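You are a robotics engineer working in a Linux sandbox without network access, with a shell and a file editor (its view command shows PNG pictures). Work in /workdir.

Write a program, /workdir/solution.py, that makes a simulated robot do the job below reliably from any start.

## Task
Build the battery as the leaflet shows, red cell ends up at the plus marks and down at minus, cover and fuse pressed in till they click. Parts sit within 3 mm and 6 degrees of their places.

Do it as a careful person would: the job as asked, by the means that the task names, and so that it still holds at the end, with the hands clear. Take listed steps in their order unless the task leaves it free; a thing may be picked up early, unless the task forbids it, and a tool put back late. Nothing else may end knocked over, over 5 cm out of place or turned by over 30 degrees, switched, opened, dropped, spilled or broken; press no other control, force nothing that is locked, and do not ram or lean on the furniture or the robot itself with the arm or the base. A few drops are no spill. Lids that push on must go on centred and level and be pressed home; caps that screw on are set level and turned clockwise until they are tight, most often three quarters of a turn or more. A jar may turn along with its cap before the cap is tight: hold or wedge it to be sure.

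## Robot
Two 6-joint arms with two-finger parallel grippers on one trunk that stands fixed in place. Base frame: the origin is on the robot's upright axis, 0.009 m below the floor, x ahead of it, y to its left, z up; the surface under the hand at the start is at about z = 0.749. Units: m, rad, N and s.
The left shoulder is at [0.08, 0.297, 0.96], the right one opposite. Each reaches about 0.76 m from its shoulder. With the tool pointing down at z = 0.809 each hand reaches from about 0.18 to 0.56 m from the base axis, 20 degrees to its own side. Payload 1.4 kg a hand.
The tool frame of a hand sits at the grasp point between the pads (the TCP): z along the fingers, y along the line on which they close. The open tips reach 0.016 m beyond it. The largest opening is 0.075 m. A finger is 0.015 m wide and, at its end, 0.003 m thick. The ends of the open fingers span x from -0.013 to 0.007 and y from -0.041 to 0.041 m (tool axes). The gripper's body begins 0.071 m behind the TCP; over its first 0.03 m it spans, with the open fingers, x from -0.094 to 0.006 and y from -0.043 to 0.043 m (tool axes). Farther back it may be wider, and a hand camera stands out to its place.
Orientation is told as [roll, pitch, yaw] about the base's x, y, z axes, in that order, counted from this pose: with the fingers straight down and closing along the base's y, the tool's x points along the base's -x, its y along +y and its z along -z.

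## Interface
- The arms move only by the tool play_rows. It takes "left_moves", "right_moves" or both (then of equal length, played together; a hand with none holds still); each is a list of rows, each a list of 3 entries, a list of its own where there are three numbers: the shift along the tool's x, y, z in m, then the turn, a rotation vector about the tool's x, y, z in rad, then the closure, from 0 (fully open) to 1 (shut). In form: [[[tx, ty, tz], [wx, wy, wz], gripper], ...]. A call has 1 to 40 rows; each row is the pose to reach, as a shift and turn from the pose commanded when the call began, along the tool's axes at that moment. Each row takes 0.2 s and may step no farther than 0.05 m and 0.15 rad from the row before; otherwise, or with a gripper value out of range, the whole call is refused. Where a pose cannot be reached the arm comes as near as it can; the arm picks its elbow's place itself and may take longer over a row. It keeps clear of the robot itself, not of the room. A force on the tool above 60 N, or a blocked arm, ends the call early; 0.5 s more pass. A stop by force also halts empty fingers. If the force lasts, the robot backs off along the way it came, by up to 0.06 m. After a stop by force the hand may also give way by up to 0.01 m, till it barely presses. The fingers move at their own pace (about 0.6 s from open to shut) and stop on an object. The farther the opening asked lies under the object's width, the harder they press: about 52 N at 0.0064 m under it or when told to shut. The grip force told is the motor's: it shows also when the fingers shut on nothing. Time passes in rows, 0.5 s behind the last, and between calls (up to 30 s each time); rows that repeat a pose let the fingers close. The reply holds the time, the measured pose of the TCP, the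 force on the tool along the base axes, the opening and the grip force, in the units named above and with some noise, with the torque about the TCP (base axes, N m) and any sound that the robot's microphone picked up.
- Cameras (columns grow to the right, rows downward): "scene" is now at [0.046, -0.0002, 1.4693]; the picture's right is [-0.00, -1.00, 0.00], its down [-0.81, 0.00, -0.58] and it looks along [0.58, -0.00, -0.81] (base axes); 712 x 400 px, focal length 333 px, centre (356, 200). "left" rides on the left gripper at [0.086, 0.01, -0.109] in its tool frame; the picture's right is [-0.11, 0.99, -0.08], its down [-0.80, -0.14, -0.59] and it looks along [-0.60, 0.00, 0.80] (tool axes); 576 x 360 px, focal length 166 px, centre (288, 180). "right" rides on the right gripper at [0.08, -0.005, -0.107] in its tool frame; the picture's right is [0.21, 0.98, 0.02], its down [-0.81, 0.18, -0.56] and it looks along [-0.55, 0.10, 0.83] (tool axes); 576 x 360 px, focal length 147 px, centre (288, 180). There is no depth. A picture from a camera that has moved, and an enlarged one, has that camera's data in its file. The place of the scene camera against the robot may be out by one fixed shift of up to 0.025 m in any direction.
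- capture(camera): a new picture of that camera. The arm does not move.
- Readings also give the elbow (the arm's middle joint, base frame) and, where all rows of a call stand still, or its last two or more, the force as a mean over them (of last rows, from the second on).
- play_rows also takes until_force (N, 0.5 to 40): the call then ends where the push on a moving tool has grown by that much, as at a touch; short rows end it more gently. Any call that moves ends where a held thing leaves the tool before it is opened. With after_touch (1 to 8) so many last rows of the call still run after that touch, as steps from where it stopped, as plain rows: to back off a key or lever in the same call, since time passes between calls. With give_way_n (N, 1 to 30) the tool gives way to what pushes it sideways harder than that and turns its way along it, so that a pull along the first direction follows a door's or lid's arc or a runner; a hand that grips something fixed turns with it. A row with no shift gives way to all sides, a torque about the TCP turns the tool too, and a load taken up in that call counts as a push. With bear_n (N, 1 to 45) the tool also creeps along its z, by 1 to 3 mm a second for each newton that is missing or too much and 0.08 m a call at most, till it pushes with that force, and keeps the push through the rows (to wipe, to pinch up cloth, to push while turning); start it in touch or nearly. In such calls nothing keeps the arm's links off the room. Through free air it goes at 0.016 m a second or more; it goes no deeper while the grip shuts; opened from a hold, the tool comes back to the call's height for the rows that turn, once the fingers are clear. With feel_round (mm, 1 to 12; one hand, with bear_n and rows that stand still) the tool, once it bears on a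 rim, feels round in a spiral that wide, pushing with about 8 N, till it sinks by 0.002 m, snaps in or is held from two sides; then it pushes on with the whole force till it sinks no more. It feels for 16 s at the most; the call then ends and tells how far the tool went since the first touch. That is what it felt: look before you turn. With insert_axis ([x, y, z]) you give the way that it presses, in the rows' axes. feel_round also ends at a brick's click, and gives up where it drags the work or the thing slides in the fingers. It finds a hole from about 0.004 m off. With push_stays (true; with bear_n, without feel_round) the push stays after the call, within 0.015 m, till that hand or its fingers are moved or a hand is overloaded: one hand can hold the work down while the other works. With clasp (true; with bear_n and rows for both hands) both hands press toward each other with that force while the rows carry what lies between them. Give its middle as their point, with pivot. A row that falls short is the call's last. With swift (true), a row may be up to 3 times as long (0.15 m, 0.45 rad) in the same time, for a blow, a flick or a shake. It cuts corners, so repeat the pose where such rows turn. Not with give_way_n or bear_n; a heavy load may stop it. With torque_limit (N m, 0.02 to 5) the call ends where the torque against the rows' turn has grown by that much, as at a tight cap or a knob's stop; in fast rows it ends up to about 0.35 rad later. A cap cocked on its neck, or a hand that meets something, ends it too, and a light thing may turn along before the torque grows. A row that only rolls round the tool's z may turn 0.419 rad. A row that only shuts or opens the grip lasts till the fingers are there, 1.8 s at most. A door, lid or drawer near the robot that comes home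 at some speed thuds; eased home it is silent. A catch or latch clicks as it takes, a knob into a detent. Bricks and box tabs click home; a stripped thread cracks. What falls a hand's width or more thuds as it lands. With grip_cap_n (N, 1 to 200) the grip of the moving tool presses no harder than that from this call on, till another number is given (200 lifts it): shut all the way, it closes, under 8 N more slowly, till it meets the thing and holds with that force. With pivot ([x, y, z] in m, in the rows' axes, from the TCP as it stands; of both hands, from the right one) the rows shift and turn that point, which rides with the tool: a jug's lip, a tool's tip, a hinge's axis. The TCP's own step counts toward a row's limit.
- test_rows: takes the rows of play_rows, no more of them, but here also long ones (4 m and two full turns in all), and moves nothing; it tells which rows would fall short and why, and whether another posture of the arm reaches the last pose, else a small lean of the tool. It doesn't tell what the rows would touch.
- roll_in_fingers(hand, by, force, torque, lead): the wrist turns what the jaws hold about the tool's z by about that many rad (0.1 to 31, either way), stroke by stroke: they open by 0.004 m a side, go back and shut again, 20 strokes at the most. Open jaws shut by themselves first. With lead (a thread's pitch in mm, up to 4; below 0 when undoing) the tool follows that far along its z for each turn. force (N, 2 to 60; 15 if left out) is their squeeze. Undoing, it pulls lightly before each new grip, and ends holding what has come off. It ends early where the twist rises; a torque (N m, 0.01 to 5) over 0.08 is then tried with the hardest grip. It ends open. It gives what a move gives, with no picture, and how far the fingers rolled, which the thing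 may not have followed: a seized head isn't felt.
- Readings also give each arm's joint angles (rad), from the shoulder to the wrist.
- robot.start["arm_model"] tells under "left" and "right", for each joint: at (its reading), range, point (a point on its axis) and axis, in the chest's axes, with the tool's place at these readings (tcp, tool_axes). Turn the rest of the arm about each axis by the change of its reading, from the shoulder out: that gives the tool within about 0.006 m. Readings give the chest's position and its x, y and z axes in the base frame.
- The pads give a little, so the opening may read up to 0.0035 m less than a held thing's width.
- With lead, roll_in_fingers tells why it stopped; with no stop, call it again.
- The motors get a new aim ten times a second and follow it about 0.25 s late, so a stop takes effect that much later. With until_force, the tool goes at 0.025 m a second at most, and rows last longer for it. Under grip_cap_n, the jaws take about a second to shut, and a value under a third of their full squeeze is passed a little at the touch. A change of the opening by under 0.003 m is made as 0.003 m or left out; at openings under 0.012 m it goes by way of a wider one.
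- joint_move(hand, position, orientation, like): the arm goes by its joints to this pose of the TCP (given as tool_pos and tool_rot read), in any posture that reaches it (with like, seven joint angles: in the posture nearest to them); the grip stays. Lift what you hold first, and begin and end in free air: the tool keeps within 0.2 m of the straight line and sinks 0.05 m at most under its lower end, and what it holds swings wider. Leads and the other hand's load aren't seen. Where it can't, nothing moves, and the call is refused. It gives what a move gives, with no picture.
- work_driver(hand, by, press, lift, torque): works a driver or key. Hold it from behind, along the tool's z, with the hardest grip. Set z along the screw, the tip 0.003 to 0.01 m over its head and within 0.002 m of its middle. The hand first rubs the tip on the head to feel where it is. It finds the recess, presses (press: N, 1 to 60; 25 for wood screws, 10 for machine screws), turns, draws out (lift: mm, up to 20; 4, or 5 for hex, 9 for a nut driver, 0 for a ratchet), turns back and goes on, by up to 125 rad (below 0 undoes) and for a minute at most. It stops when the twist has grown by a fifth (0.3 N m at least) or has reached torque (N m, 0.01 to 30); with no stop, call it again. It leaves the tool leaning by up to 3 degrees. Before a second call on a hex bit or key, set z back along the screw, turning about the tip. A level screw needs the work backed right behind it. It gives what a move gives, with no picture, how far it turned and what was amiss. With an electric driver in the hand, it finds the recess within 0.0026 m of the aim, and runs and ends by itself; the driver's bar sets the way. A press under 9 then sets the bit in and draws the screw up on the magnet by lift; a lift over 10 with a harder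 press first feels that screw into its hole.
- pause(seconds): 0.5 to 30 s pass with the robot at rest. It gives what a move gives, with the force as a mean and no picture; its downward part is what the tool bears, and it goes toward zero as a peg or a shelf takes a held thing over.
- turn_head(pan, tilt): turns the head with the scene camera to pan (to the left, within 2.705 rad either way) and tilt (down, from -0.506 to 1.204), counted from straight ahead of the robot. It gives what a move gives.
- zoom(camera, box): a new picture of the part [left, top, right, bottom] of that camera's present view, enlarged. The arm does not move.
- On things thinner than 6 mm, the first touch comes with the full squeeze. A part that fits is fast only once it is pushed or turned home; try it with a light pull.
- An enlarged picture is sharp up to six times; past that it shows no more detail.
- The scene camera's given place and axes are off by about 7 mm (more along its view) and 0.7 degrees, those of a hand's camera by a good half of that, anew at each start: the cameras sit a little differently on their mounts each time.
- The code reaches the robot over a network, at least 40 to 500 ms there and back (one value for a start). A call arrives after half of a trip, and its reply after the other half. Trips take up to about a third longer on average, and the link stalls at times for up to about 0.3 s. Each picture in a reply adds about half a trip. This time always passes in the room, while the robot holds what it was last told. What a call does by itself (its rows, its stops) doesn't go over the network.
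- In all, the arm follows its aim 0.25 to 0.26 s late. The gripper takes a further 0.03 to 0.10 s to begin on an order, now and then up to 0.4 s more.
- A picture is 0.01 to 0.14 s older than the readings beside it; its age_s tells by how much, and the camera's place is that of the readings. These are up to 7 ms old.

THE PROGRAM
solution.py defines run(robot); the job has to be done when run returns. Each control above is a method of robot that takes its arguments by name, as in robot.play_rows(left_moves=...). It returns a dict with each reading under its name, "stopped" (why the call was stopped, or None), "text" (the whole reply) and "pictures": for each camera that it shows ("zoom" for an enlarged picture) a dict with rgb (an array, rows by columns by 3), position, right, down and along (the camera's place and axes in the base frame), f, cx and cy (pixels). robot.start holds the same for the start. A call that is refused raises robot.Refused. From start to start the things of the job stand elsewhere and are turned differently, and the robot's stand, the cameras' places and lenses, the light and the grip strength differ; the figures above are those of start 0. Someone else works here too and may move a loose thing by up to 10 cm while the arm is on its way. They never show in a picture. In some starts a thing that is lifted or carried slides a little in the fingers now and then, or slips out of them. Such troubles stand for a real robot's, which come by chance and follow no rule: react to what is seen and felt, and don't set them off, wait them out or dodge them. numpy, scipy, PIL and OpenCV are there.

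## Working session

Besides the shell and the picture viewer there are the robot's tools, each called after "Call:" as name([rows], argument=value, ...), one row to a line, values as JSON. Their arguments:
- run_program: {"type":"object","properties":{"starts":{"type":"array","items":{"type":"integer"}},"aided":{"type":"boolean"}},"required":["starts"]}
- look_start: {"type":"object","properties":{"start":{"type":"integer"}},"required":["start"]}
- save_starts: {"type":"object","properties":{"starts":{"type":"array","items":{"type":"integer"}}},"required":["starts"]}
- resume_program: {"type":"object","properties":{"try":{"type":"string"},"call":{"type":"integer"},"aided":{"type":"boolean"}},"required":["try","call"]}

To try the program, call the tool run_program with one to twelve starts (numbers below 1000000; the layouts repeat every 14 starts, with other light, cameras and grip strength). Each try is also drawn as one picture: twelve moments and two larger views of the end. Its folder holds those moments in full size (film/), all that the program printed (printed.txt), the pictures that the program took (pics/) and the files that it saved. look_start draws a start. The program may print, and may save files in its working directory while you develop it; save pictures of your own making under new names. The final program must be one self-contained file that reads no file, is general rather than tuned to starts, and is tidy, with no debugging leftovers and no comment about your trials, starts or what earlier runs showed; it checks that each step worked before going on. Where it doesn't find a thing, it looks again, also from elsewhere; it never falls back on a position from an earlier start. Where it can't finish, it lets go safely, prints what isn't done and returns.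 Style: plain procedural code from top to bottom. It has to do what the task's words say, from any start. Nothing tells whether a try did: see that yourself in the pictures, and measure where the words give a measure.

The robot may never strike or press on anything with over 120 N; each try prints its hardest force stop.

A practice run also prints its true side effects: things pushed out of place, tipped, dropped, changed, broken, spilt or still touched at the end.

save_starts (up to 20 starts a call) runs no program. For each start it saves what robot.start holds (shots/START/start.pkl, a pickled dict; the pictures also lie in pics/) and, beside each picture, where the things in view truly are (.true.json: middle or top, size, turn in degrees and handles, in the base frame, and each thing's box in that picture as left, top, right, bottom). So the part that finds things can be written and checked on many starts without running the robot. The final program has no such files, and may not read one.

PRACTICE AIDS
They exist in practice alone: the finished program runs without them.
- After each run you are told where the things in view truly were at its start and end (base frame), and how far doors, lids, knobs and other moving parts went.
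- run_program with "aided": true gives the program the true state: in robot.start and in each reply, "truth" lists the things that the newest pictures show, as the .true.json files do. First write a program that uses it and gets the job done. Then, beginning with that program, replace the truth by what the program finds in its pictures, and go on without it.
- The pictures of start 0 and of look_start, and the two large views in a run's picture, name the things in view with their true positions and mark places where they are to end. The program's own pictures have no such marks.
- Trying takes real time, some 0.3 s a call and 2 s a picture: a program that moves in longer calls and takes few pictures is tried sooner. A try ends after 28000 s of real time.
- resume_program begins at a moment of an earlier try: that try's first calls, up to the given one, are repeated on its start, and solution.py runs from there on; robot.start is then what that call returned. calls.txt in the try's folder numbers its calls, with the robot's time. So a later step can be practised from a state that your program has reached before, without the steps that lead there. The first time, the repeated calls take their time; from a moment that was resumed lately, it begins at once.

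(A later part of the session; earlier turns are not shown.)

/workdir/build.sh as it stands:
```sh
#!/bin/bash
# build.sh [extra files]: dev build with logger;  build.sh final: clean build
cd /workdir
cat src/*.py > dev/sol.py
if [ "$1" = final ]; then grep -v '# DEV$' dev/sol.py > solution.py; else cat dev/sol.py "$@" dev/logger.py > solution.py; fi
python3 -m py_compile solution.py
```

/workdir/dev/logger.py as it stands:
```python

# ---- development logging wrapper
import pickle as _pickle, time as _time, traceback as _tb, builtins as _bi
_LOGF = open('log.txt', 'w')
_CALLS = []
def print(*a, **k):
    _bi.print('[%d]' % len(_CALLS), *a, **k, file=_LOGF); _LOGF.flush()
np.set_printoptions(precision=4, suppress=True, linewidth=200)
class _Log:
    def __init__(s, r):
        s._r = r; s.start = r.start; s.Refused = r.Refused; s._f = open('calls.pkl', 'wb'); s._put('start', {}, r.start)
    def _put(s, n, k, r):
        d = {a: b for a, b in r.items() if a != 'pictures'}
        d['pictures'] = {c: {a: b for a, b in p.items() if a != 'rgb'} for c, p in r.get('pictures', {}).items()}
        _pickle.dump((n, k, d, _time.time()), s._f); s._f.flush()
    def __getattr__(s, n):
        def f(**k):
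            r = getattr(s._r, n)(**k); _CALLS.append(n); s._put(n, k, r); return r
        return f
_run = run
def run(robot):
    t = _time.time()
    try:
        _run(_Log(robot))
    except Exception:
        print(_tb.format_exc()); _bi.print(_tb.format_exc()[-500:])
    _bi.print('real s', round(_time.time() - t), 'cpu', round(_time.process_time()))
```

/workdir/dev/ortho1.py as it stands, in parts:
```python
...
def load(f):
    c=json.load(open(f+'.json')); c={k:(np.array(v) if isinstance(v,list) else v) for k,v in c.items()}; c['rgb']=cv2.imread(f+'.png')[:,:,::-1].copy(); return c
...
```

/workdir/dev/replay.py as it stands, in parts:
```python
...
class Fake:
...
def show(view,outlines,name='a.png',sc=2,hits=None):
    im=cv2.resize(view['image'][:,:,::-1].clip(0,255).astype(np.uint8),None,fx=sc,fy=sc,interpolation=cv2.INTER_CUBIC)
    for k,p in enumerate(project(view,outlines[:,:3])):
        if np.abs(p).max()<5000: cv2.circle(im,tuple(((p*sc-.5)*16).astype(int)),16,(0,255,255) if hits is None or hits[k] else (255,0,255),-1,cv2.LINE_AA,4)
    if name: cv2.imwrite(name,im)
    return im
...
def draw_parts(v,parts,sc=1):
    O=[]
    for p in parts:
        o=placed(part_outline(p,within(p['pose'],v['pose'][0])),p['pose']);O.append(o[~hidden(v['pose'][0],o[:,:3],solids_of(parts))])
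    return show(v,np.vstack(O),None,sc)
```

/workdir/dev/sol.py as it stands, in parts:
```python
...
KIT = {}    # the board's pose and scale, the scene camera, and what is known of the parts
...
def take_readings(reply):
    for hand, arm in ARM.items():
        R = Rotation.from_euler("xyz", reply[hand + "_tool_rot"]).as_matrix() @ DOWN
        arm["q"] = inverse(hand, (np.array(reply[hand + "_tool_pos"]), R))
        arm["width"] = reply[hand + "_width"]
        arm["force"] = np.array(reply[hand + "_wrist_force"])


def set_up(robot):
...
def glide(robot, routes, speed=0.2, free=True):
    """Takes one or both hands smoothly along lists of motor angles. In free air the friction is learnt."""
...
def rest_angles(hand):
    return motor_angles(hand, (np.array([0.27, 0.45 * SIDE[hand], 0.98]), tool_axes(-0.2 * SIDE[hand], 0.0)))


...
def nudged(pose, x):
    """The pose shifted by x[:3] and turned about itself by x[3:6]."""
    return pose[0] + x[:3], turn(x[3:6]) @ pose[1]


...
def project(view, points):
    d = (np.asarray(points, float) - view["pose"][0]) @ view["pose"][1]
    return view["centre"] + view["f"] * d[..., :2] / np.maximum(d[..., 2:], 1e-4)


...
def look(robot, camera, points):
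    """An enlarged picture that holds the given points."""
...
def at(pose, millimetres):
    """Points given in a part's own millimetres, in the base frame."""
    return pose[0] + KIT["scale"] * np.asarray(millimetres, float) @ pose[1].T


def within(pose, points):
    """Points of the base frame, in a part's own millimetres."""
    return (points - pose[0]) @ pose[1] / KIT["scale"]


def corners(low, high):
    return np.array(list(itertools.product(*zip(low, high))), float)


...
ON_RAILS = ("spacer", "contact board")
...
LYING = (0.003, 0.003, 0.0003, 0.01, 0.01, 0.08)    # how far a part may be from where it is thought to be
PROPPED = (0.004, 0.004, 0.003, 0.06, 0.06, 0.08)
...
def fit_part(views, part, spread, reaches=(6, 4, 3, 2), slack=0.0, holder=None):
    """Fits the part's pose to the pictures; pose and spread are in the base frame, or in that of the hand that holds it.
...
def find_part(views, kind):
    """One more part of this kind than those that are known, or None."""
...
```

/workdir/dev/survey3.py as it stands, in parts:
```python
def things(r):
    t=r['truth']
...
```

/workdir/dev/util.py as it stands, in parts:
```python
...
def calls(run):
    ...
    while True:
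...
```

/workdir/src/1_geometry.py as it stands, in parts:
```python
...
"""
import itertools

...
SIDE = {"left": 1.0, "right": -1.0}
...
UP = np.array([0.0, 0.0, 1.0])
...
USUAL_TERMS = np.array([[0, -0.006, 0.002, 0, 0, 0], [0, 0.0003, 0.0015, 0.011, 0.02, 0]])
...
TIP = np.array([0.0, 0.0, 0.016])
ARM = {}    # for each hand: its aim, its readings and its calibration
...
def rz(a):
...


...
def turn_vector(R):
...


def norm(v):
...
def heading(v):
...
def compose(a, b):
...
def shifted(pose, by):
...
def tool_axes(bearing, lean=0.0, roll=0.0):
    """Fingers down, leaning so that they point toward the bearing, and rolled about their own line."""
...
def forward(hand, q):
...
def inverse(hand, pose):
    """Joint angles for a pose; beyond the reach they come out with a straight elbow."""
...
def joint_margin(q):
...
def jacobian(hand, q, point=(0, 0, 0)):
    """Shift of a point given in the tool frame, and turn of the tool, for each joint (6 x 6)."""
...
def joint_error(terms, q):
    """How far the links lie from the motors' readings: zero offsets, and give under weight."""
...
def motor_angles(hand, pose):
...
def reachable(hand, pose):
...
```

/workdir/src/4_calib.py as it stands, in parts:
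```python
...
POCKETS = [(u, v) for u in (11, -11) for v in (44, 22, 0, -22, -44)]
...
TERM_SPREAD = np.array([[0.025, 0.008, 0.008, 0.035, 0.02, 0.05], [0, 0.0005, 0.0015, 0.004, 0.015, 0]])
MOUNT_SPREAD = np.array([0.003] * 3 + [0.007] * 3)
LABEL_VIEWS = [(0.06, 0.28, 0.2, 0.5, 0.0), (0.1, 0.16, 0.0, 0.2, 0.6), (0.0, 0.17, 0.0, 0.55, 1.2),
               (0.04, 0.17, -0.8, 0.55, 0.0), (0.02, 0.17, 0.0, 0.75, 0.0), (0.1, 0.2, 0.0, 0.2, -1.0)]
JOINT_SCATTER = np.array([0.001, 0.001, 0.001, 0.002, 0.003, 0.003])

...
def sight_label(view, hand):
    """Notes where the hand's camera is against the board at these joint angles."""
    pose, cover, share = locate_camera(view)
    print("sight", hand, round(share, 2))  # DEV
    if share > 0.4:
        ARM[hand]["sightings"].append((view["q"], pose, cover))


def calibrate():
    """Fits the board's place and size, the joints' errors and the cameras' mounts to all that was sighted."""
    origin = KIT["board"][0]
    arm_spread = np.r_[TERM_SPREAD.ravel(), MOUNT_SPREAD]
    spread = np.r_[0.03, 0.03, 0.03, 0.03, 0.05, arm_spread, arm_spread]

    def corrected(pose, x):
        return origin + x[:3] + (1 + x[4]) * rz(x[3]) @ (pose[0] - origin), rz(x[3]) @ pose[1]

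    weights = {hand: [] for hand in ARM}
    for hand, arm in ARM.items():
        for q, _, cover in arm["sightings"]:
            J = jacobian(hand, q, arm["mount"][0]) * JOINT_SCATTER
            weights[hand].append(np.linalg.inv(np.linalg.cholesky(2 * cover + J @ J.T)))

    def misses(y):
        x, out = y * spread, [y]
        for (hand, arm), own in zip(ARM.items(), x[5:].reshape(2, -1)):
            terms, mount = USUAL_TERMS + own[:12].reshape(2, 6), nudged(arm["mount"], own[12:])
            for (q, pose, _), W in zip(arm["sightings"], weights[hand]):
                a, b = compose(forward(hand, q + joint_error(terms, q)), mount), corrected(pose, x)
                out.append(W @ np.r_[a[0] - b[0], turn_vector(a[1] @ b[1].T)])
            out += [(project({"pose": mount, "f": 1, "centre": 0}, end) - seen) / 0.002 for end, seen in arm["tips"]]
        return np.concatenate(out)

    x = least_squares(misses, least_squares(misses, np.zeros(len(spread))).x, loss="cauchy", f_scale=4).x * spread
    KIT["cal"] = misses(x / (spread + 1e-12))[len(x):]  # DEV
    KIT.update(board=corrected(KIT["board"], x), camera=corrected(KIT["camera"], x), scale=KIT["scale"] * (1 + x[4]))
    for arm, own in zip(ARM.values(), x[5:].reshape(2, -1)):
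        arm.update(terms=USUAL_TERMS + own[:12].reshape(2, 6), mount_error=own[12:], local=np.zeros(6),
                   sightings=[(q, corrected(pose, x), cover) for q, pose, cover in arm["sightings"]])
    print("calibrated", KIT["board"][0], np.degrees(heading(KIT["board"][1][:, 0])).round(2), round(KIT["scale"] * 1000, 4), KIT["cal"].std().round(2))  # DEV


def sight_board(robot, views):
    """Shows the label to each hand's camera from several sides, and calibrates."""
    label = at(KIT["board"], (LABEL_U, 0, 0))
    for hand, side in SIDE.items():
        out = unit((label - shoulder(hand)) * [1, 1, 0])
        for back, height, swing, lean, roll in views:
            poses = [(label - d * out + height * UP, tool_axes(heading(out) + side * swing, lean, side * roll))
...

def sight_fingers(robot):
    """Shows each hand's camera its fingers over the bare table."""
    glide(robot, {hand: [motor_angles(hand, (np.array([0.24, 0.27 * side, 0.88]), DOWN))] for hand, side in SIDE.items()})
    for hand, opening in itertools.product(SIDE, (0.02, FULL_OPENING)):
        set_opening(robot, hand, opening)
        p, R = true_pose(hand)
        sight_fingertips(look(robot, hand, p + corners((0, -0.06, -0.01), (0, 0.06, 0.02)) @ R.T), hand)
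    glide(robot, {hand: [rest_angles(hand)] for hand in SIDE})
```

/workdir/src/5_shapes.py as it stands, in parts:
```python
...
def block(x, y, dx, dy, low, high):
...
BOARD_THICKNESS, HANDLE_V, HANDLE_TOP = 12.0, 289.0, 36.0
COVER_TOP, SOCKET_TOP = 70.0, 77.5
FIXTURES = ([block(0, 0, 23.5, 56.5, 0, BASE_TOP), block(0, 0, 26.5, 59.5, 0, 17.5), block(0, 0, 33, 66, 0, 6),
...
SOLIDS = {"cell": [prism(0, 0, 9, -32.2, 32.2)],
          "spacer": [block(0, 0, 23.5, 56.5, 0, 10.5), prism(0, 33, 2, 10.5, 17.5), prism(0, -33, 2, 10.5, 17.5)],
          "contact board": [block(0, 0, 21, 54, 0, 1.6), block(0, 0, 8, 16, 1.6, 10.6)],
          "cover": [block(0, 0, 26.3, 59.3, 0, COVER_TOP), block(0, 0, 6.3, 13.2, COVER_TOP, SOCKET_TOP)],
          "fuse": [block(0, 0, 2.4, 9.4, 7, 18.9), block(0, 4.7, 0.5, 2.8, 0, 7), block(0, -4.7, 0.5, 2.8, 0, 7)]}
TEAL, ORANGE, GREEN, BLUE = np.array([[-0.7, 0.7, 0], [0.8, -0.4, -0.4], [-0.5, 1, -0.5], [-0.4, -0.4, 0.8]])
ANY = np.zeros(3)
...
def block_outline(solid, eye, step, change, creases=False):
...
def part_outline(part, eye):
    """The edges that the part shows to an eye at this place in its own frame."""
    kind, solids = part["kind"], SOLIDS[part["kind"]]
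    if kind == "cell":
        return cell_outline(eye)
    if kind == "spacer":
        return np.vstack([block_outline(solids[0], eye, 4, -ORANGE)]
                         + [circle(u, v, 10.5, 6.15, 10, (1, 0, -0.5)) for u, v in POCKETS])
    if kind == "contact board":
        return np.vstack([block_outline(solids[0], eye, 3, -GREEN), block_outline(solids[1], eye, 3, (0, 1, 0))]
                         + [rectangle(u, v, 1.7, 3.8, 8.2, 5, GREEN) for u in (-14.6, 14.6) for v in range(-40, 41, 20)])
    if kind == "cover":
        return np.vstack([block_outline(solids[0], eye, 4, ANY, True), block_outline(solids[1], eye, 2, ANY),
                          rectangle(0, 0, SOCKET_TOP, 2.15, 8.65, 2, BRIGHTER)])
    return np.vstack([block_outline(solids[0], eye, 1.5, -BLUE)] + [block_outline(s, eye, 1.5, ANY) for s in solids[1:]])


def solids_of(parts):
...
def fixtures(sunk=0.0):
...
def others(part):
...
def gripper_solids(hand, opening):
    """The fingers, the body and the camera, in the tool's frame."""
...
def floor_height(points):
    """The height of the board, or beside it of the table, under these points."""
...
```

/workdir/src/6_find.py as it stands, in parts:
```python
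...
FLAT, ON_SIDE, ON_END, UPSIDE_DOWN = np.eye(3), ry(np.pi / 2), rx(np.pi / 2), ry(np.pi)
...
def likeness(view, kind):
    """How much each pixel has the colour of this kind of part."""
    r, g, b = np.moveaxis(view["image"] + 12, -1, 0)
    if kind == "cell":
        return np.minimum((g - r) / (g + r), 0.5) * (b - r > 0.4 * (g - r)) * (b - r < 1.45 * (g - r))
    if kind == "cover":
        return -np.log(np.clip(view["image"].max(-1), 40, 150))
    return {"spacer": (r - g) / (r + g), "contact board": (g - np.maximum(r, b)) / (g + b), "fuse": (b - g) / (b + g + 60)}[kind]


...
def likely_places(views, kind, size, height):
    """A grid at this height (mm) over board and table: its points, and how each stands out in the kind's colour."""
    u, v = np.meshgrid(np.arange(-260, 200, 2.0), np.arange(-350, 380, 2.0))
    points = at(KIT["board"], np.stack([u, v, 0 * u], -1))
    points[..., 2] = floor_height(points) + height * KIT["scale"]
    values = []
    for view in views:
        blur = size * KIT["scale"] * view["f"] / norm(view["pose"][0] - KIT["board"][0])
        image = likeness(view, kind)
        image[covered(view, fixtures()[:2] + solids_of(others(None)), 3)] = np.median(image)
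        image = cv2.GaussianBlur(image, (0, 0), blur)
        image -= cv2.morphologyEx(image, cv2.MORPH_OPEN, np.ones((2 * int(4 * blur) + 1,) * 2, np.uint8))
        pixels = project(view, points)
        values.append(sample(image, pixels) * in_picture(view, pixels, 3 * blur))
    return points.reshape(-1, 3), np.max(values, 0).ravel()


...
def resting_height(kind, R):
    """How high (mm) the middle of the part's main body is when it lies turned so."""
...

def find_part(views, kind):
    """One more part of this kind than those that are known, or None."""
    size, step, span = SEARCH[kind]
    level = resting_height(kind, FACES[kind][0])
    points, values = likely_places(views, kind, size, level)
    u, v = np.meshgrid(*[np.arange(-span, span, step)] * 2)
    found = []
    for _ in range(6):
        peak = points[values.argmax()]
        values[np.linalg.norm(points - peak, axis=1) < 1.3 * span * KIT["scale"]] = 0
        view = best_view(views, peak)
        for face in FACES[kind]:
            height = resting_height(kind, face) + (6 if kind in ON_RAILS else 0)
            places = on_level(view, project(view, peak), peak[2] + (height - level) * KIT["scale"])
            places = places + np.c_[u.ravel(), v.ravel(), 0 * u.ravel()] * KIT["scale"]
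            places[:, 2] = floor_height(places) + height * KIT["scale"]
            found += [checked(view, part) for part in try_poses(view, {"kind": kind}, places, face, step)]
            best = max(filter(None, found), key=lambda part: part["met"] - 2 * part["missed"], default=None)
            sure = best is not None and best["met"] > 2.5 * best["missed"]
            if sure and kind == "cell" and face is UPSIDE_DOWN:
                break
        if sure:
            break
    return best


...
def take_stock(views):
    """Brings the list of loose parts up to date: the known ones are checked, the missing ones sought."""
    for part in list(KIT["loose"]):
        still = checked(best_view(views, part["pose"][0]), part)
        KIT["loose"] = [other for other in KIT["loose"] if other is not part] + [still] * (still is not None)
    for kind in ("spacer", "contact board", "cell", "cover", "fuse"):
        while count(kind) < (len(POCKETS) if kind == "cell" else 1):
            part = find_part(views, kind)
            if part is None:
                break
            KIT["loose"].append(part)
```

```bash
cd /workdir && python3 - <<'E'
s=open('src/5_shapes.py').read()
s=s.replace('COVER_TOP, SOCKET_TOP = 70.0, 77.5','COVER_TOP, SOCKET_TOP = 68.8, 77.4')
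s=s.replace('block(0, 0, 26.3, 59.3, 0, COVER_TOP), block(0, 0, 6.3, 13.2,','block(0, 0, 26.0, 59.2, 0, COVER_TOP), block(0, 0, 5.9, 13.1,')
open('src/5_shapes.py','w').write(s)
E
./build.sh dev/survey3.py
cat > dev/x.py <<'E'
from replay import *
S=pickle.load(open('dev/scenes.pkl','rb'));ims=[]
old=sol.checked
def chk(view,part):
    pose, _, met, missed = fit_part([view], part, PROPPED if part["kind"] in ON_RAILS else LYING, (5, 4, 3, 3))
    m,shown,hits=KIT['last_fit']
    R.append((met-missed,met,missed,m[0][0],m[0][1][shown],hits[shown],pose))
    return old(view,part)
sol.checked=chk
for run,kind in (('runs/010_start7','contact board'),('runs/010_start13','contact board'),('runs/009_start4','contact board'),('runs/009_start4','spacer'),('runs/010_start13','cover'),('runs/010_start12','cover'),('runs/010_start9','fuse'),('runs/010_start12','fuse')):
    K,V=S[run];set_up(Fake(run));KIT.update(K,loose=[p for p in pickle.load(open(run+'/loose.pkl','rb')) if p['kind']!=kind],built=[]);take_readings(calls(run)[4][2])
    R=[];find_part(V[2:],kind);R.sort(key=lambda r:-r[0]);print(run,kind,[r[1:3] for r in R[:5]])
    r=R[0];im=show(r[3],r[4],None,2,r[5]);c=(project(r[3],r[4][:,:3].mean(0))*2).astype(int)
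    im=cv2.copyMakeBorder(im,200,200,200,200,0);ims.append(im[c[1]:c[1]+400,c[0]:c[0]+400])
cv2.imwrite('a.png',np.vstack([np.hstack(ims[:4]),np.hstack(ims[4:])]))
E
python3 dev/x.py
```

```text
runs/010_start7 contact board [(np.int64(56), np.int64(128)), (np.int64(57), np.int64(131)), (np.int64(15), np.int64(91)), (np.int64(12), np.int64(92)), (np.int64(19), np.int64(100))]
runs/010_start13 contact board [(np.int64(232), np.int64(0)), (np.int64(229), np.int64(0)), (np.int64(228), np.int64(0))]
runs/009_start4 contact board [(np.int64(222), np.int64(10)), (np.int64(221), np.int64(10)), (np.int64(221), np.int64(10)), (np.int64(57), np.int64(175)), (np.int64(56), np.int64(175))]
runs/009_start4 spacer [(np.int64(182), np.int64(0)), (np.int64(182), np.int64(0)), (np.int64(181), np.int64(1)), (np.int64(22), np.int64(127)), (np.int64(18), np.int64(134))]
runs/010_start13 cover [(np.int64(167), np.int64(40)), (np.int64(164), np.int64(51)), (np.int64(126), np.int64(55)), (np.int64(113), np.int64(86)), (np.int64(120), np.int64(94))]
runs/010_start12 cover [(np.int64(184), np.int64(22)), (np.int64(199), np.int64(37)), (np.int64(198), np.int64(38)), (np.int64(97), np.int64(76)), (np.int64(98), np.int64(101))]
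runs/010_start9 fuse [(np.int64(74), np.int64(6)), (np.int64(73), np.int64(7)), (np.int64(73), np.int64(7)), (np.int64(70), np.int64(10)), (np.int64(63), np.int64(7))]
runs/010_start12 fuse [(np.int64(59), np.int64(15)), (np.int64(56), np.int64(18)), (np.int64(56), np.int64(18)), (np.int64(40), np.int64(20)), (np.int64(40), np.int64(20))]
```

View /workdir/a.png

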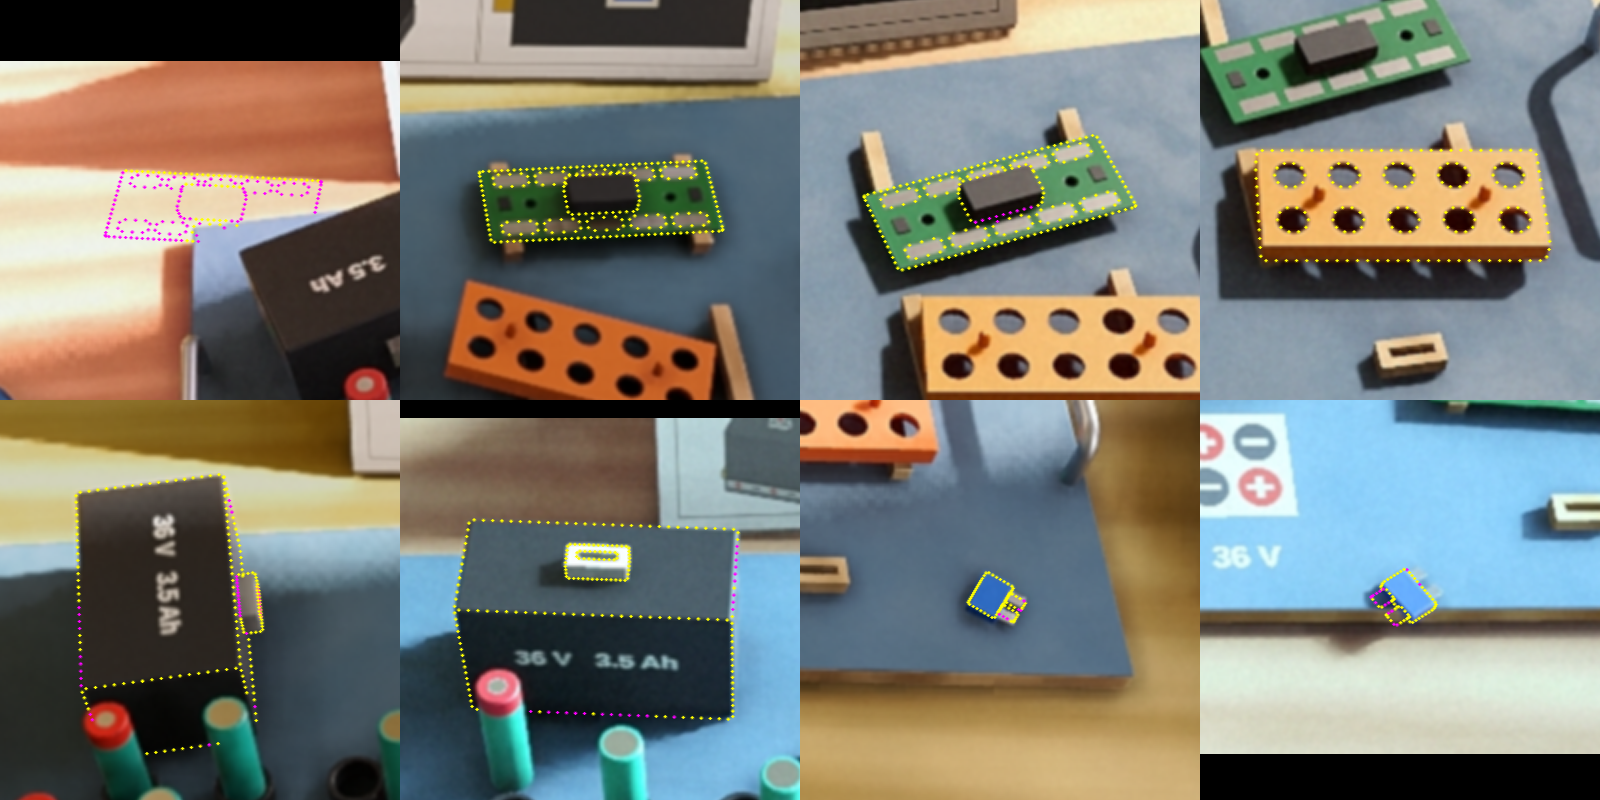

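```bash
cd /workdir && python3 - <<'E'
s=open('src/6_find.py').read()
s=s.replace('''    return {"spacer": (r - g) / (r + g), "contact board": (g - np.maximum(r, b)) / (g + b), "fuse": (b - g) / (b + g + 60)}[kind]''',
'''    if kind == "contact board":
        return np.maximum((g - np.maximum(r, b)) / (g + b), -0.03)
    return (r - g) / (r + g) if kind == "spacer" else (b - g) / (b + g + 60)''')
s=s.replace('''    points[..., 2] = floor_height(points) + height * KIT["scale"]
    values = []''','''    points[..., 2] = floor_height(points) + height * KIT["scale"]
    odds = np.where((np.abs(u) < 155) & (np.abs(v) < 315), 1.0, 0.6)
    values = []''')
s=s.replace("np.max(values, 0).ravel()","(odds * np.max(values, 0)).ravel()")
s=s.replace("def find_part(views, kind):","def find_part(views, kind, tries):").replace("    for _ in range(6):\n        peak","    for _ in range(tries):\n        peak")
s=s.replace('''    for kind in ("spacer", "contact board", "cell", "cover", "fuse"):
''','''    for kind, tries in (("spacer", 2), ("contact board", 2), ("cell", 8), ("cover", 8), ("spacer", 10), ("contact board", 10), ("fuse", 12)):
''').replace("find_part(views, kind)\n","find_part(views, kind, tries)\n")
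open('src/6_find.py','w').write(s)
s=open('src/5_shapes.py').read()
s=s.replace('''    return np.vstack([block_outline(solids[0], eye, 1.5, -BLUE)] + [block_outline(s, eye, 1.5, ANY) for s in solids[1:]])''',
'''    metal = (-1, 0, 0.5) if 0 < within(KIT["board"], part["pose"][0])[2] < 5 else ANY
    return np.vstack([block_outline(solids[0], eye, 1.5, -BLUE)] + [block_outline(s, eye, 1.5, metal) for s in solids[1:]])''')
open('src/5_shapes.py','w').write(s)

s=open('src/4_calib.py').read()
a=s.index('LABEL_VIEWS =');b=s.index('JOINT_SCATTER')
s=s[:a]+'''# Poses of the left hand from which its camera sees the label: place, bearing, lean and roll.
LABEL_VIEWS = [((0.34, 0.2, 0.92), -1.0, 0.0, 0.0), ((0.35, 0.05, 0.92), -0.7, 0.3, 0.6), ((0.46, -0.06, 0.93), -0.7, 0.6, 0.9),
               ((0.46, 0.08, 0.93), -1.3, 0.6, 0.0), ((0.42, 0.15, 1.05), -0.4, 0.5, 0.0)]
'''+s[b:]
s=s.replace('''    if share > 0.4:
        ARM[hand]["sightings"].append((view["q"], pose, cover))''','''    if share > 0.45:
        ARM[hand]["sightings"].append({"q": view["q"], "pose": pose, "cover": cover, "new": True})''')
a=s.index('def calibrate');b=s.index('def sight_fingers')
s=s[:a]+'''def calibrate():
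    """Fits the board's place and size, the joints' errors and the cameras' mounts to all that was sighted."""
    origin = KIT["board"][0]
    sightings = [(hand, seen) for hand, arm in ARM.items() for seen in arm["sightings"]]
    arm_spread = np.r_[TERM_SPREAD.ravel(), MOUNT_SPREAD]
    spread = np.r_[0.03, 0.03, 0.03, 0.03, 0.05 if all(seen["new"] for _, seen in sightings) else 0, arm_spread, arm_spread]
    weights = []
    for hand, seen in sightings:
        J = jacobian(hand, seen["q"], ARM[hand]["mount"][0]) * JOINT_SCATTER
        weights.append(np.linalg.inv(np.linalg.cholesky(2 * seen["cover"] + J @ J.T)))

    def corrected(pose, x):
        return origin + x[:3] + (1 + x[4]) * rz(x[3]) @ (pose[0] - origin), rz(x[3]) @ pose[1]

    def misses(y):
        x, out = y * spread, []
        own = dict(zip(ARM, x[5:].reshape(2, -1)))
        mounts = {hand: nudged(arm["mount"], own[hand][12:]) for hand, arm in ARM.items()}
        for (hand, seen), W in zip(sightings, weights):
            q = seen["q"] + joint_error(USUAL_TERMS + own[hand][:12].reshape(2, 6), seen["q"])
            a, b = compose(forward(hand, q), mounts[hand]), corrected(seen["pose"], x * seen["new"])
            out.append(W @ np.r_[a[0] - b[0], turn_vector(a[1] @ b[1].T)])
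        out += [(project({"pose": mounts[hand], "f": 1, "centre": 0}, end) - seen) / 0.002 for hand in ARM for end, seen in ARM[hand]["tips"]]
        return np.concatenate(out + [y])

    y = np.zeros(len(spread))
    for _ in sightings:
        y = least_squares(misses, least_squares(misses, y, loss="soft_l1", f_scale=4).x, loss="cauchy", f_scale=4).x
        errors = np.linalg.norm(misses(y)[:6 * len(sightings)].reshape(-1, 6), axis=1)
        print("sighting errors", errors.round())  # DEV
        if errors.max() < 14:
            break
        weights[errors.argmax()] *= 0
    x = y * spread
    KIT.update(board=corrected(KIT["board"], x), camera=corrected(KIT["camera"], x), scale=KIT["scale"] * (1 + x[4]))
    for (hand, arm), own in zip(ARM.items(), x[5:].reshape(2, -1)):
        kept = [dict(seen, pose=corrected(seen["pose"], x * seen["new"]), new=False)
                for (whose, seen), W in zip(sightings, weights) if whose == hand and W.any()]
        arm.update(terms=USUAL_TERMS + own[:12].reshape(2, 6), mount_error=own[12:], local=np.zeros(6), sightings=kept)
    print("calibrated", KIT["board"][0], np.degrees(heading(KIT["board"][1][:, 0])).round(2), round(KIT["scale"] * 1000, 4), x[:4])  # DEV


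def sight_board(robot, views):
    """Shows the label to each hand's camera from its resting place and from these poses, and calibrates."""
    along = np.array([0.4, 0.6, 0.0]) * (KIT["board"][0] - [0.58, 0.0, 0.0])
    for hand, side in SIDE.items():
        routes = []
        for place, bearing, lean, roll in views:
            poses = [(np.multiply(place, (1, side, 1)) + share * along, tool_axes(side * bearing, lean, side * roll))
                     for share in (1.0, 0.7, 0.4, 0.0)]
            routes += [[motor_angles(hand, pose)] for pose in poses if reachable(hand, pose)][:1]
        for route in routes + [[rest_angles(hand)]]:
            glide(robot, {hand: route})
            sight_label(look(robot, hand, at(KIT["board"], corners((-130, -100, 0), (60, 100, 0)))), hand)
    calibrate()
    return all(len(arm["sightings"]) >= 3 for arm in ARM.values())


'''+s[b:]
open('src/4_calib.py','w').write(s)
E
cat > src/7_plan.py <<'E'
# ---------------------------------------------------------------- planning

MAP_CORNER, MAP_SIZE = np.array([0.0, -0.75]), (900, 1500)
CLEARANCES = ((1, np.inf), (2, 8.0), (4, 2.5), (7, 0.8), (12, 0.2))    # what it costs to come nearer than so many mm
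TRUNK = corners((-0.1, -0.36, 0.0), (0.13, 0.36, 0.99))
SPARE_SPOTS = [(75, 185), (75, 130), (88, 60), (88, 0), (88, -60), (-90, -115), (-60, -110), (-95, -240), (-120, 60), (-120, -30)]


def map_cells(points):
    return np.clip(np.round((points[:, :2] - MAP_CORNER) * 1000).astype(np.int32), 0, np.subtract(MAP_SIZE, 1))


def height_maps(parts):
    """The heights of all that is in the way, on a millimetre grid, widened by each of the clearances."""
    heights = np.full(MAP_SIZE, KIT["board"][0][2] - KIT["scale"] * BOARD_THICKNESS, np.float32)
    leaflet = at(KIT["home"], block(230, 0, 70, 200, 0, 300))
    for solid in sorted(fixtures() + solids_of(parts) + [leaflet, TRUNK], key=lambda solid: solid[:, 2].max()):
        cv2.fillConvexPoly(heights, cv2.convexHull(map_cells(solid)[:, ::-1].astype(np.int32)), solid[:, 2].max())
    return [cv2.dilate(heights, cv2.getStructuringElement(cv2.MORPH_ELLIPSE, (2 * r + 1,) * 2)) for r, _ in CLEARANCES]


def crowding(maps, pose, cloud):
    """What it costs to have these points, given in the frame of the pose, so near to other things."""
    points = pose[0] + cloud @ pose[1].T
    (i, j), z, worst = map_cells(points).T, points[:, 2] + 0.001, 0.0
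    for heights, (_, cost) in zip(maps[::-1], CLEARANCES[::-1]):
        under = heights[i, j] > z
        if not under.any():
            break
        i, j, z, worst = i[under], j[under], z[under], cost
    return worst


def skin(solid, step):
    """Points all over a convex solid."""
    points = [solid]
    for a, b, c in solid[ConvexHull(solid).simplices]:
        n = 1 + int(max(norm(b - a), norm(c - a), norm(c - b)) / step)
        i, j = np.triu_indices(n + 1)
        points.append(a + np.outer(i / n, b - a) + np.outer(1 - j / n, c - a))
    points = np.vstack(points)
    return points[np.unique(np.round(points / step), axis=0, return_index=True)[1]]


@functools.lru_cache(maxsize=None)
def gripper_cloud(hand, opening):
    """Points on the gripper, in the tool's frame, at an opening in whole millimetres."""
    solids = gripper_solids(hand, opening / 1000)
    return np.vstack([skin(s, 0.002) for s in solids[:2]] + [skin(s, 0.007) for s in solids[2:4]]
                     + [skin(s + 0.003 * np.sign(s - s.mean(0)), 0.011) for s in solids[4:]])


def part_cloud(kind):
    return np.vstack([skin(solid, 5.0) for solid in SOLIDS[kind]]) * KIT["scale"]


def grasp(point, axes, pad, width, cost=0.0, spare=14):
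    """A grasp in the part's frame, with the given point of the pads (tool frame, m) at the part's point (mm)."""
    width = width * KIT["scale"]
    return {"pose": (np.multiply(point, KIT["scale"]) - axes @ pad, axes), "width": width, "cost": cost,
            "opening": round(1000 * width + spare)}


def mid_pad(depth):
    """The middle of the pads, so many millimetres from their ends."""
    return TIP + np.array([1 - 0.18 * depth, 0, -depth]) / 1000


def pad_corner(axes, way):
    """The end of the pads that reaches farthest that way."""
    return TIP + np.array([1 + 4 * np.clip(3 * axes[:, 0] @ way, -1, 1), 0, 0]) / 1000


def leaning(bearing, degrees):
    return [tool_axes(bearing, np.radians(lean)) for lean in degrees]


def grasps_of(kind):
    upright, across = (-20, -10, 0, 10, 20, 30, 40), np.pi / 2
    if kind == "cell":
        return ([grasp(end @ [0, 0, 32.5 - down], end @ R, mid_pad(depth), 18, cost)
                 for end in (FLAT, UPSIDE_DOWN) for down, depth, cost in ((7, 5.5, 0.6), (12, 9, 0.0))
                 for R in leaning(0, (-50, -44, -15, 0, 10, 20, 30, 40, 52, 58))]
                + [grasp((0, 0, 0), R, mid_pad(6), 18) for R in leaning(0, (-120, -90, -60, 60, 90, 120))])
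    if kind == "spacer":
        return [grasp((0, v, 7), R, mid_pad(4.5), 47, abs(v) / 30) for v in (0, -22, 22, -42, 42) for R in leaning(across, upright)]
    if kind == "contact board":
        return [grasp(4 * R[:, 2] * [1, 1, 0] + [0, 0, 2.6], R, pad_corner(R, -UP), width)
                for bearing, width in ((0, 32), (across, 16)) for R in leaning(bearing, upright)]
    if kind == "cover":
        return ([grasp((0, 0, COVER_TOP - 14), R, mid_pad(9), 52.5, 0, 16) for R in leaning(across, upright)]
                + [grasp((0, v, COVER_TOP - 14), R, mid_pad(9), 52.5, 3, 16) for v in (-44, 44) for R in leaning(across, (-45, 0, 25, 50))]
                + [grasp(3 * R[:, 2] * [1, 1, 0] + [0, 0, COVER_TOP + 0.6], R, pad_corner(R, -UP), 26.2, 1.5)
                   for R in leaning(0, (-60, -54, -48, -42, -36, 0, 15, 30, 45, 52, 58))]
                + [grasp((x, v, 8), R, mid_pad(0), 2, 2, 18) for x in (4, 12) for v in (-58.2, 58.2) for R in leaning(0, (135, 140, 146))])
    flat = [lean * side for side in (-1, 1) for lean in (42, 46, 50, 55, 60, 75, 90, 105, 120, 126, 132, 138)]
    return ([grasp((2.3 * np.sign(R[0, 2]), 0, 13 - 2 * R[2, 2]), R, pad_corner(R, (np.sign(R[0, 2]), 0, 0)), 18.8, 0, 12) for R in leaning(0, flat)]
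            + [grasp((0, 0, 14), R, mid_pad(4), 18.8, 0, 12) for R in leaning(0, (-15, 0, 15, 30, 160, 180, 200))]
            + [grasp((0, 0, 6), R, pad_corner(R, UP), 15.1, 2, 12) for R in leaning(0, (130, 160, 180, 200, 215, 228, 234))])


def twins(kind, pose):
    """The poses in which the part looks the same as in this one."""
    n = 24 if kind == "cell" else 2
    return [(pose[0], pose[1] @ rz(2 * np.pi * k / n)) for k in range(n)]


def backed(pose, distance=0.012, rise=0.0):
    """The tool drawn back along its fingers, and raised."""
    return pose[0] - distance * pose[1][:, 2] + rise * UP, pose[1]


def pose_cost(maps, hand, pose, opening, rise=0.025):
    """How awkward it is to bring the tool to this pose; infinite where it can't be done."""
    if pose[1][2, 2] > -0.45:
        return np.inf
    q = motor_angles(hand, pose)
    margin = joint_margin(q)
    if margin > 0.02:
        margin = min(margin, joint_margin(motor_angles(hand, shifted(pose, rise * UP))))
    if margin <= 0.02:
        return np.inf
    cloud = gripper_cloud(hand, opening)
    cost = crowding(maps, pose, cloud)
    if cost < np.inf:
        cost = max(cost, crowding(maps, backed(pose), cloud))
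    return cost + 0.05 / margin + 3 * (1 + pose[1][2, 2]) + 0.3 * (q[4] ** 2 + q[5] ** 2)


def stand(maps, kind, pose, drops, rise=0.025):
    """For each hand and grasp, the best way to hold the part in this pose: (cost, twin, height of letting go)."""
    table = {}
    for hand, (k, hold) in itertools.product(SIDE, enumerate(grasps_of(kind))):
        ways = []
        for twin in twins(kind, pose):
            tool = compose(twin, hold["pose"])
            if abs(tool[1][2, 1]) < 0.3 and tool[1][2, 2] < -0.45 and joint_margin(inverse(hand, tool)) > -0.1:
                ways += [(pose_cost(maps, hand, shifted(tool, drop * UP), hold["opening"], rise - drop) + price, twin, drop)
                         for drop, price in drops]
        best = min(ways, key=lambda way: way[0], default=(np.inf,))
        if best[0] < np.inf:
            table[hand, k] = (best[0] + hold["cost"] / 2, *best[1:])
    return table


def spare_poses(maps, part):
    """Free places on the board where the part can be put down to be taken afresh."""
    kind, cloud, poses = part["kind"], part_cloud(part["kind"]), []
    middle = SOLIDS[kind][0].mean(0)
    faces = {"cell": [FLAT, UPSIDE_DOWN, ON_SIDE], "cover": [FLAT, ON_SIDE], "fuse": [ON_SIDE, UPSIDE_DOWN]}.get(kind, [FLAT])
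    for (u, v), face in itertools.product(SPARE_SPOTS, faces):
        for angle in np.radians(np.arange(0, 360 if face is ON_SIDE else 30 if kind == "cell" else 180, 90 if kind == "cell" else 30)):
            R = KIT["board"][1] @ rz(angle) @ face
            pose = at((at(KIT["board"], (u, v, resting_height(kind, face))), R), -middle), R
            if crowding(maps, pose, cloud) < 0.5:
                poses.append(pose)
    return poses


def best_link(a, b):
    """The cheapest hand and grasp that serve in both tables: (cost, key)."""
    return min(((a[key][0] + b[key][0], key) for key in a if key in b), default=(np.inf, None))


def plan_move(part, goal, regrasp):
    """The first pick and place on the cheapest way to the goal's table, or, with no goal, to a free place."""
    kind, maps = part["kind"], height_maps(others(part))
    tables = [stand(maps, kind, part["pose"], [(0, 0)]), goal or {}]
    if regrasp:
        drops = [(0, 0), (0.007, 3)] if kind == "fuse" else [(0, 0)]
        tables += [stand(maps, kind, pose, drops) for pose in spare_poses(maps, part)]
    best, open_ends = {0: (0.0, None, None)}, [0]
    while open_ends:
        i = min(open_ends, key=lambda n: best[n][0])
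        open_ends.remove(i)
        if i == 1 or (i and goal is None):
            cost, j, (hand, k) = best[i]
            return {"cost": cost, "part": part, "hand": hand, "grasp": grasps_of(kind)[k], "from": tables[0][hand, k][1],
                    "to": tables[j][hand, k][1], "drop": tables[j][hand, k][2], "last": j == 1}
        picks = {key: way for key, way in tables[i].items() if not way[2]}
        for j in range(1, len(tables)):
            cost, key = best_link(picks, tables[j])
            if best[i][0] + cost + 2 < best.get(j, (np.inf,))[0]:
                best[j] = (best[i][0] + cost + 2, *(best[i][1:] if i else (j, key)))
                open_ends += [j] * (j not in open_ends)
    return None


E
sed -i 's/^import itertools/import functools\nimport itertools/' src/1_geometry.py
./build.sh dev/survey3.py; (python3 dev/t_find.py 4 7 12 13 | cut -c1-250)
cat > dev/t_plan.py <<'E'
from replay import *
import time
S=pickle.load(open('dev/scenes.pkl','rb'))
def desc(m):
    if m is None: return 'NONE'
    a=compose(m['from'],m['grasp']['pose']);b=compose(m['to'],m['grasp']['pose'])
    L=lambda t:int(round(np.degrees(np.arccos(-t[1][2,2]))*(1 if t[1][2,0]<=0 else -1)))
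    return f"{m['part']['kind'][:3]}:{m['hand'][0]}w{m['grasp']['width']*1000:.0f},{L(a)}>{L(b)},d{m['drop']*1000:.0f},c{m['cost']:.1f}{'' if m['last'] else '*'}"
for run,(K,V) in S.items():
    if sys.argv[1:] and run.split('start')[1] not in sys.argv[1:]: continue
    set_up(Fake(run));KIT.update(K,loose=pickle.load(open(run+'/loose.pkl','rb')),built=[]);KIT['home']=KIT['board']
    out=[];t=time.time()
    for p in KIT['loose']:
        u,v,z=within(KIT['board'],p['pose'][0])
        if u<-140 and abs(v)<310:
            m=plan_move(p,None,True);out.append('STRAY '+desc(m))
            if m: p['pose']=m['to']
    d=-KIT['board'][1][:,0]*(KIT['board'][0][0]-0.39)
    for p in KIT['loose']:
        if floor_height(p['pose'][0])>KIT['board'][0][2]-.005: p['pose']=shifted(p['pose'],d)
    KIT['board']=shifted(KIT['board'],d)
    steps=[('cell',(*POCKETS[i],37),FLAT if i%2 else UPSIDE_DOWN) for i in (1,3,0,2,4,5,7,9,6,8)]+[('spacer',(0,0,61.5),FLAT),('contact board',(0,0,72),FLAT),('cover',(0,0,17.5),FLAT),('fuse',(0,0,88),FLAT)]
    for kind,p,R in steps:
        goal=at(KIT['board'],p),KIT['board'][1]@R
        for _ in range(4):
            c=[x for x in KIT['loose'] if x['kind']==kind and (kind!='cell' or x['pose'][1][2,2]*R[2,2]>-.5)]
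            T=stand(height_maps(others(None)),kind,goal,[(0,0),(.006,.3),(.013,.6)] if kind=='cell' else [(0,0),(.003,1)],{'cell':.035,'cover':.065}.get(kind,.025))
            M=list(filter(None,[plan_move(x,T,False) for x in c]))
            if not M or min(m['cost'] for m in M)>9: M=list(filter(None,[plan_move(x,T,True) for x in c[:2]]))
            m=min(M,key=lambda m:m['cost'],default=None);out.append(desc(m))
            if m is None: m={'part':c[0],'last':True,'to':goal}
            m['part']['pose']=m['to']
            if m['last']: break
        KIT['loose']=[x for x in KIT['loose'] if x is not m['part']];KIT['built'].append(m['part'])
    print(run[-7:],KIT['board'][0][1].round(3),f'{time.time()-t:.0f}s',*out,flush=True)
E
timeout 500 python3 dev/t_plan.py 0 4 12 13
```

```text
_start0 -0.026 8s cel:lw18,10>10,d0,c2.3 cel:rw18,10>10,d0,c2.3 cel:lw18,0>0,d0,c2.6 cel:lw18,10>10,d0,c2.6 cel:rw18,10>10,d0,c2.9 cel:lw18,10>10,d0,c2.5 cel:lw18,0>0,d13,c3.3 cel:rw18,20>20,d0,c3.1 cel:lw18,10>10,d13,c3.5 cel:rw18,10>10,d13,c3.5 spa:rw47,0>0,d0,c3.0 con:rw16,-1>0,d0,c3.1 cov:lw52,10>10,d0,c3.1 fus:rw19,-40>50,d0,c4.5
start12 -0.153 11s STRAY fus:rw19,0>0,d0,c2.5* cel:rw18,0>0,d0,c2.2 cel:rw18,10>10,d0,c2.2 cel:rw18,0>0,d0,c2.5 cel:rw18,10>10,d0,c2.6 cel:rw18,10>10,d0,c2.7 cel:lw18,20>20,d0,c2.9 cel:rw18,10>10,d0,c3.2 cel:rw18,20>20,d0,c2.7 cel:rw18,10>10,d13,c3.5 cel:rw18,10>10,d13,c3.4 spa:rw47,0>0,d0,c3.1 con:rw16,-1>0,d0,c3.0 cov:rw52,20>20,d0,c3.4 fus:rw19,15>15,d0,c7.0* fus:rw19,-35>55,d0,c4.4Traceback (most recent call last):
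  File "/workdir/dev/t_find.py", line 8, in <module>
    t=time.time();take_stock(V[2:]);t=time.time()-t
                  ~~~~~~~~~~^^^^^^^
  File "/workdir/dev/sol.py", line 986, in take_stock
    part = find_part(views, kind, tries)
  File "/workdir/dev/sol.py", line 965, in find_part
    found += [checked(view, part) for part in try_poses(view, {"kind": kind}, places, face, step)]
                                              ~~~~~~~~~^^^^^^^^^^^^^^^^^^^^^^^^^^^^^^^^^^^^^^^^^^
  File "/workdir/dev/sol.py", line 922, in try_poses
    outline = placed(part_outline(part, within(pose, eye)), pose)
                     ~~~~~~~~~~~~^^^^^^^^^^^^^^^^^^^^^^^^^
  File "/workdir/dev/sol.py", line 760, in part_outline
    metal = (-1, 0, 0.5) if 0 < within(KIT["board"], part["pose"][0])[2] < 5 else ANY
                                                     ~~~~^^^^^^^^
KeyError: 'pose'
Traceback (most recent call last):
  File "/workdir/dev/t_plan.py", line 31, in <module>
    if m is None: m={'part':c[0],'last':True,'to':goal}
                            ~^^^
IndexError: list index out of range
```

```bash
cd /workdir && sed -i 's/outline = placed(part_outline(part, within(pose, eye)), pose)/outline = placed(part_outline(dict(part, pose=pose), within(pose, eye)), pose)/' src/6_find.py && ./build.sh dev/survey3.py; (python3 dev/t_find.py 4 7 12 13 | sed 's/[+-][0-9]*([0-9]*) //g')
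timeout 500 python3 dev/t_plan.py 1 2 3 4 5 7 8 9 10 11 12 13 | sed 's/cel:[lr]w18,[0-9>]*,d[0-9]*,c[234]\.[0-9] //g'
```

```text
_start7 4s 14 spa2(100) con1(98) covL0(94) fusL1(100)
start12 8s 14 spa1(98) con5(99) cov1(89) fusL7(68)
start13 4s 14 spa1(100) con2(100) +L1(96) covL2(80) fusL2(87)
_start4 4s 14 spa0(100) con0(95) covL0(81) fus0(93)
_start1 -0.067 11s spa:rw47,-1>0,d0,c3.2 con:rw16,6>0,d0,c2.9 cov:lw2,45>45,d0,c12.0* cov:rw26,-45>45,d0,c5.9 fus:rw19,0>0,d0,c7.3* fus:rw19,-44>46,d0,c4.7
_start2 -0.032 10s spa:rw47,-1>0,d0,c3.0 con:rw16,-1>0,d0,c2.9 cov:lw52,10>10,d0,c3.3 fus:rw19,0>0,d0,c7.3* fus:rw19,-40>50,d0,c4.8Traceback (most recent call last):
  File "/workdir/dev/t_plan.py", line 31, in <module>
    if m is None: m={'part':c[0],'last':True,'to':goal}
                            ~^^^
IndexError: list index out of range
```

```bash
cd /workdir && cat > dev/x.py <<'E'
from replay import *
S=pickle.load(open('dev/scenes.pkl','rb'));ims=[]
for n in (3,7,10,12):
    run=f'runs/010_start{n}'
    K,V=S[run];set_up(Fake(run));KIT.update(K,loose=pickle.load(open(run+'/loose.pkl','rb')),built=[]);take_readings(calls(run)[4][2])
    v=V[2 if n!=12 else 4]
    im=draw_parts(v,KIT['loose'],2)
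    for p in KIT['loose']:
        if p['kind']=='cell': cv2.putText(im,'+-'[int(p['pose'][1][2,2]<0)],tuple((project(v,p['pose'][0])*2).astype(int)),0,1,(255,255,255),2)
    ims.append(im[200:,250:1150] if n!=12 else im[200:,:900])
cv2.imwrite('a.png',np.vstack([np.hstack(ims[:2]),np.hstack(ims[2:])]))
E
python3 dev/x.py
```

```text
(no output)
```

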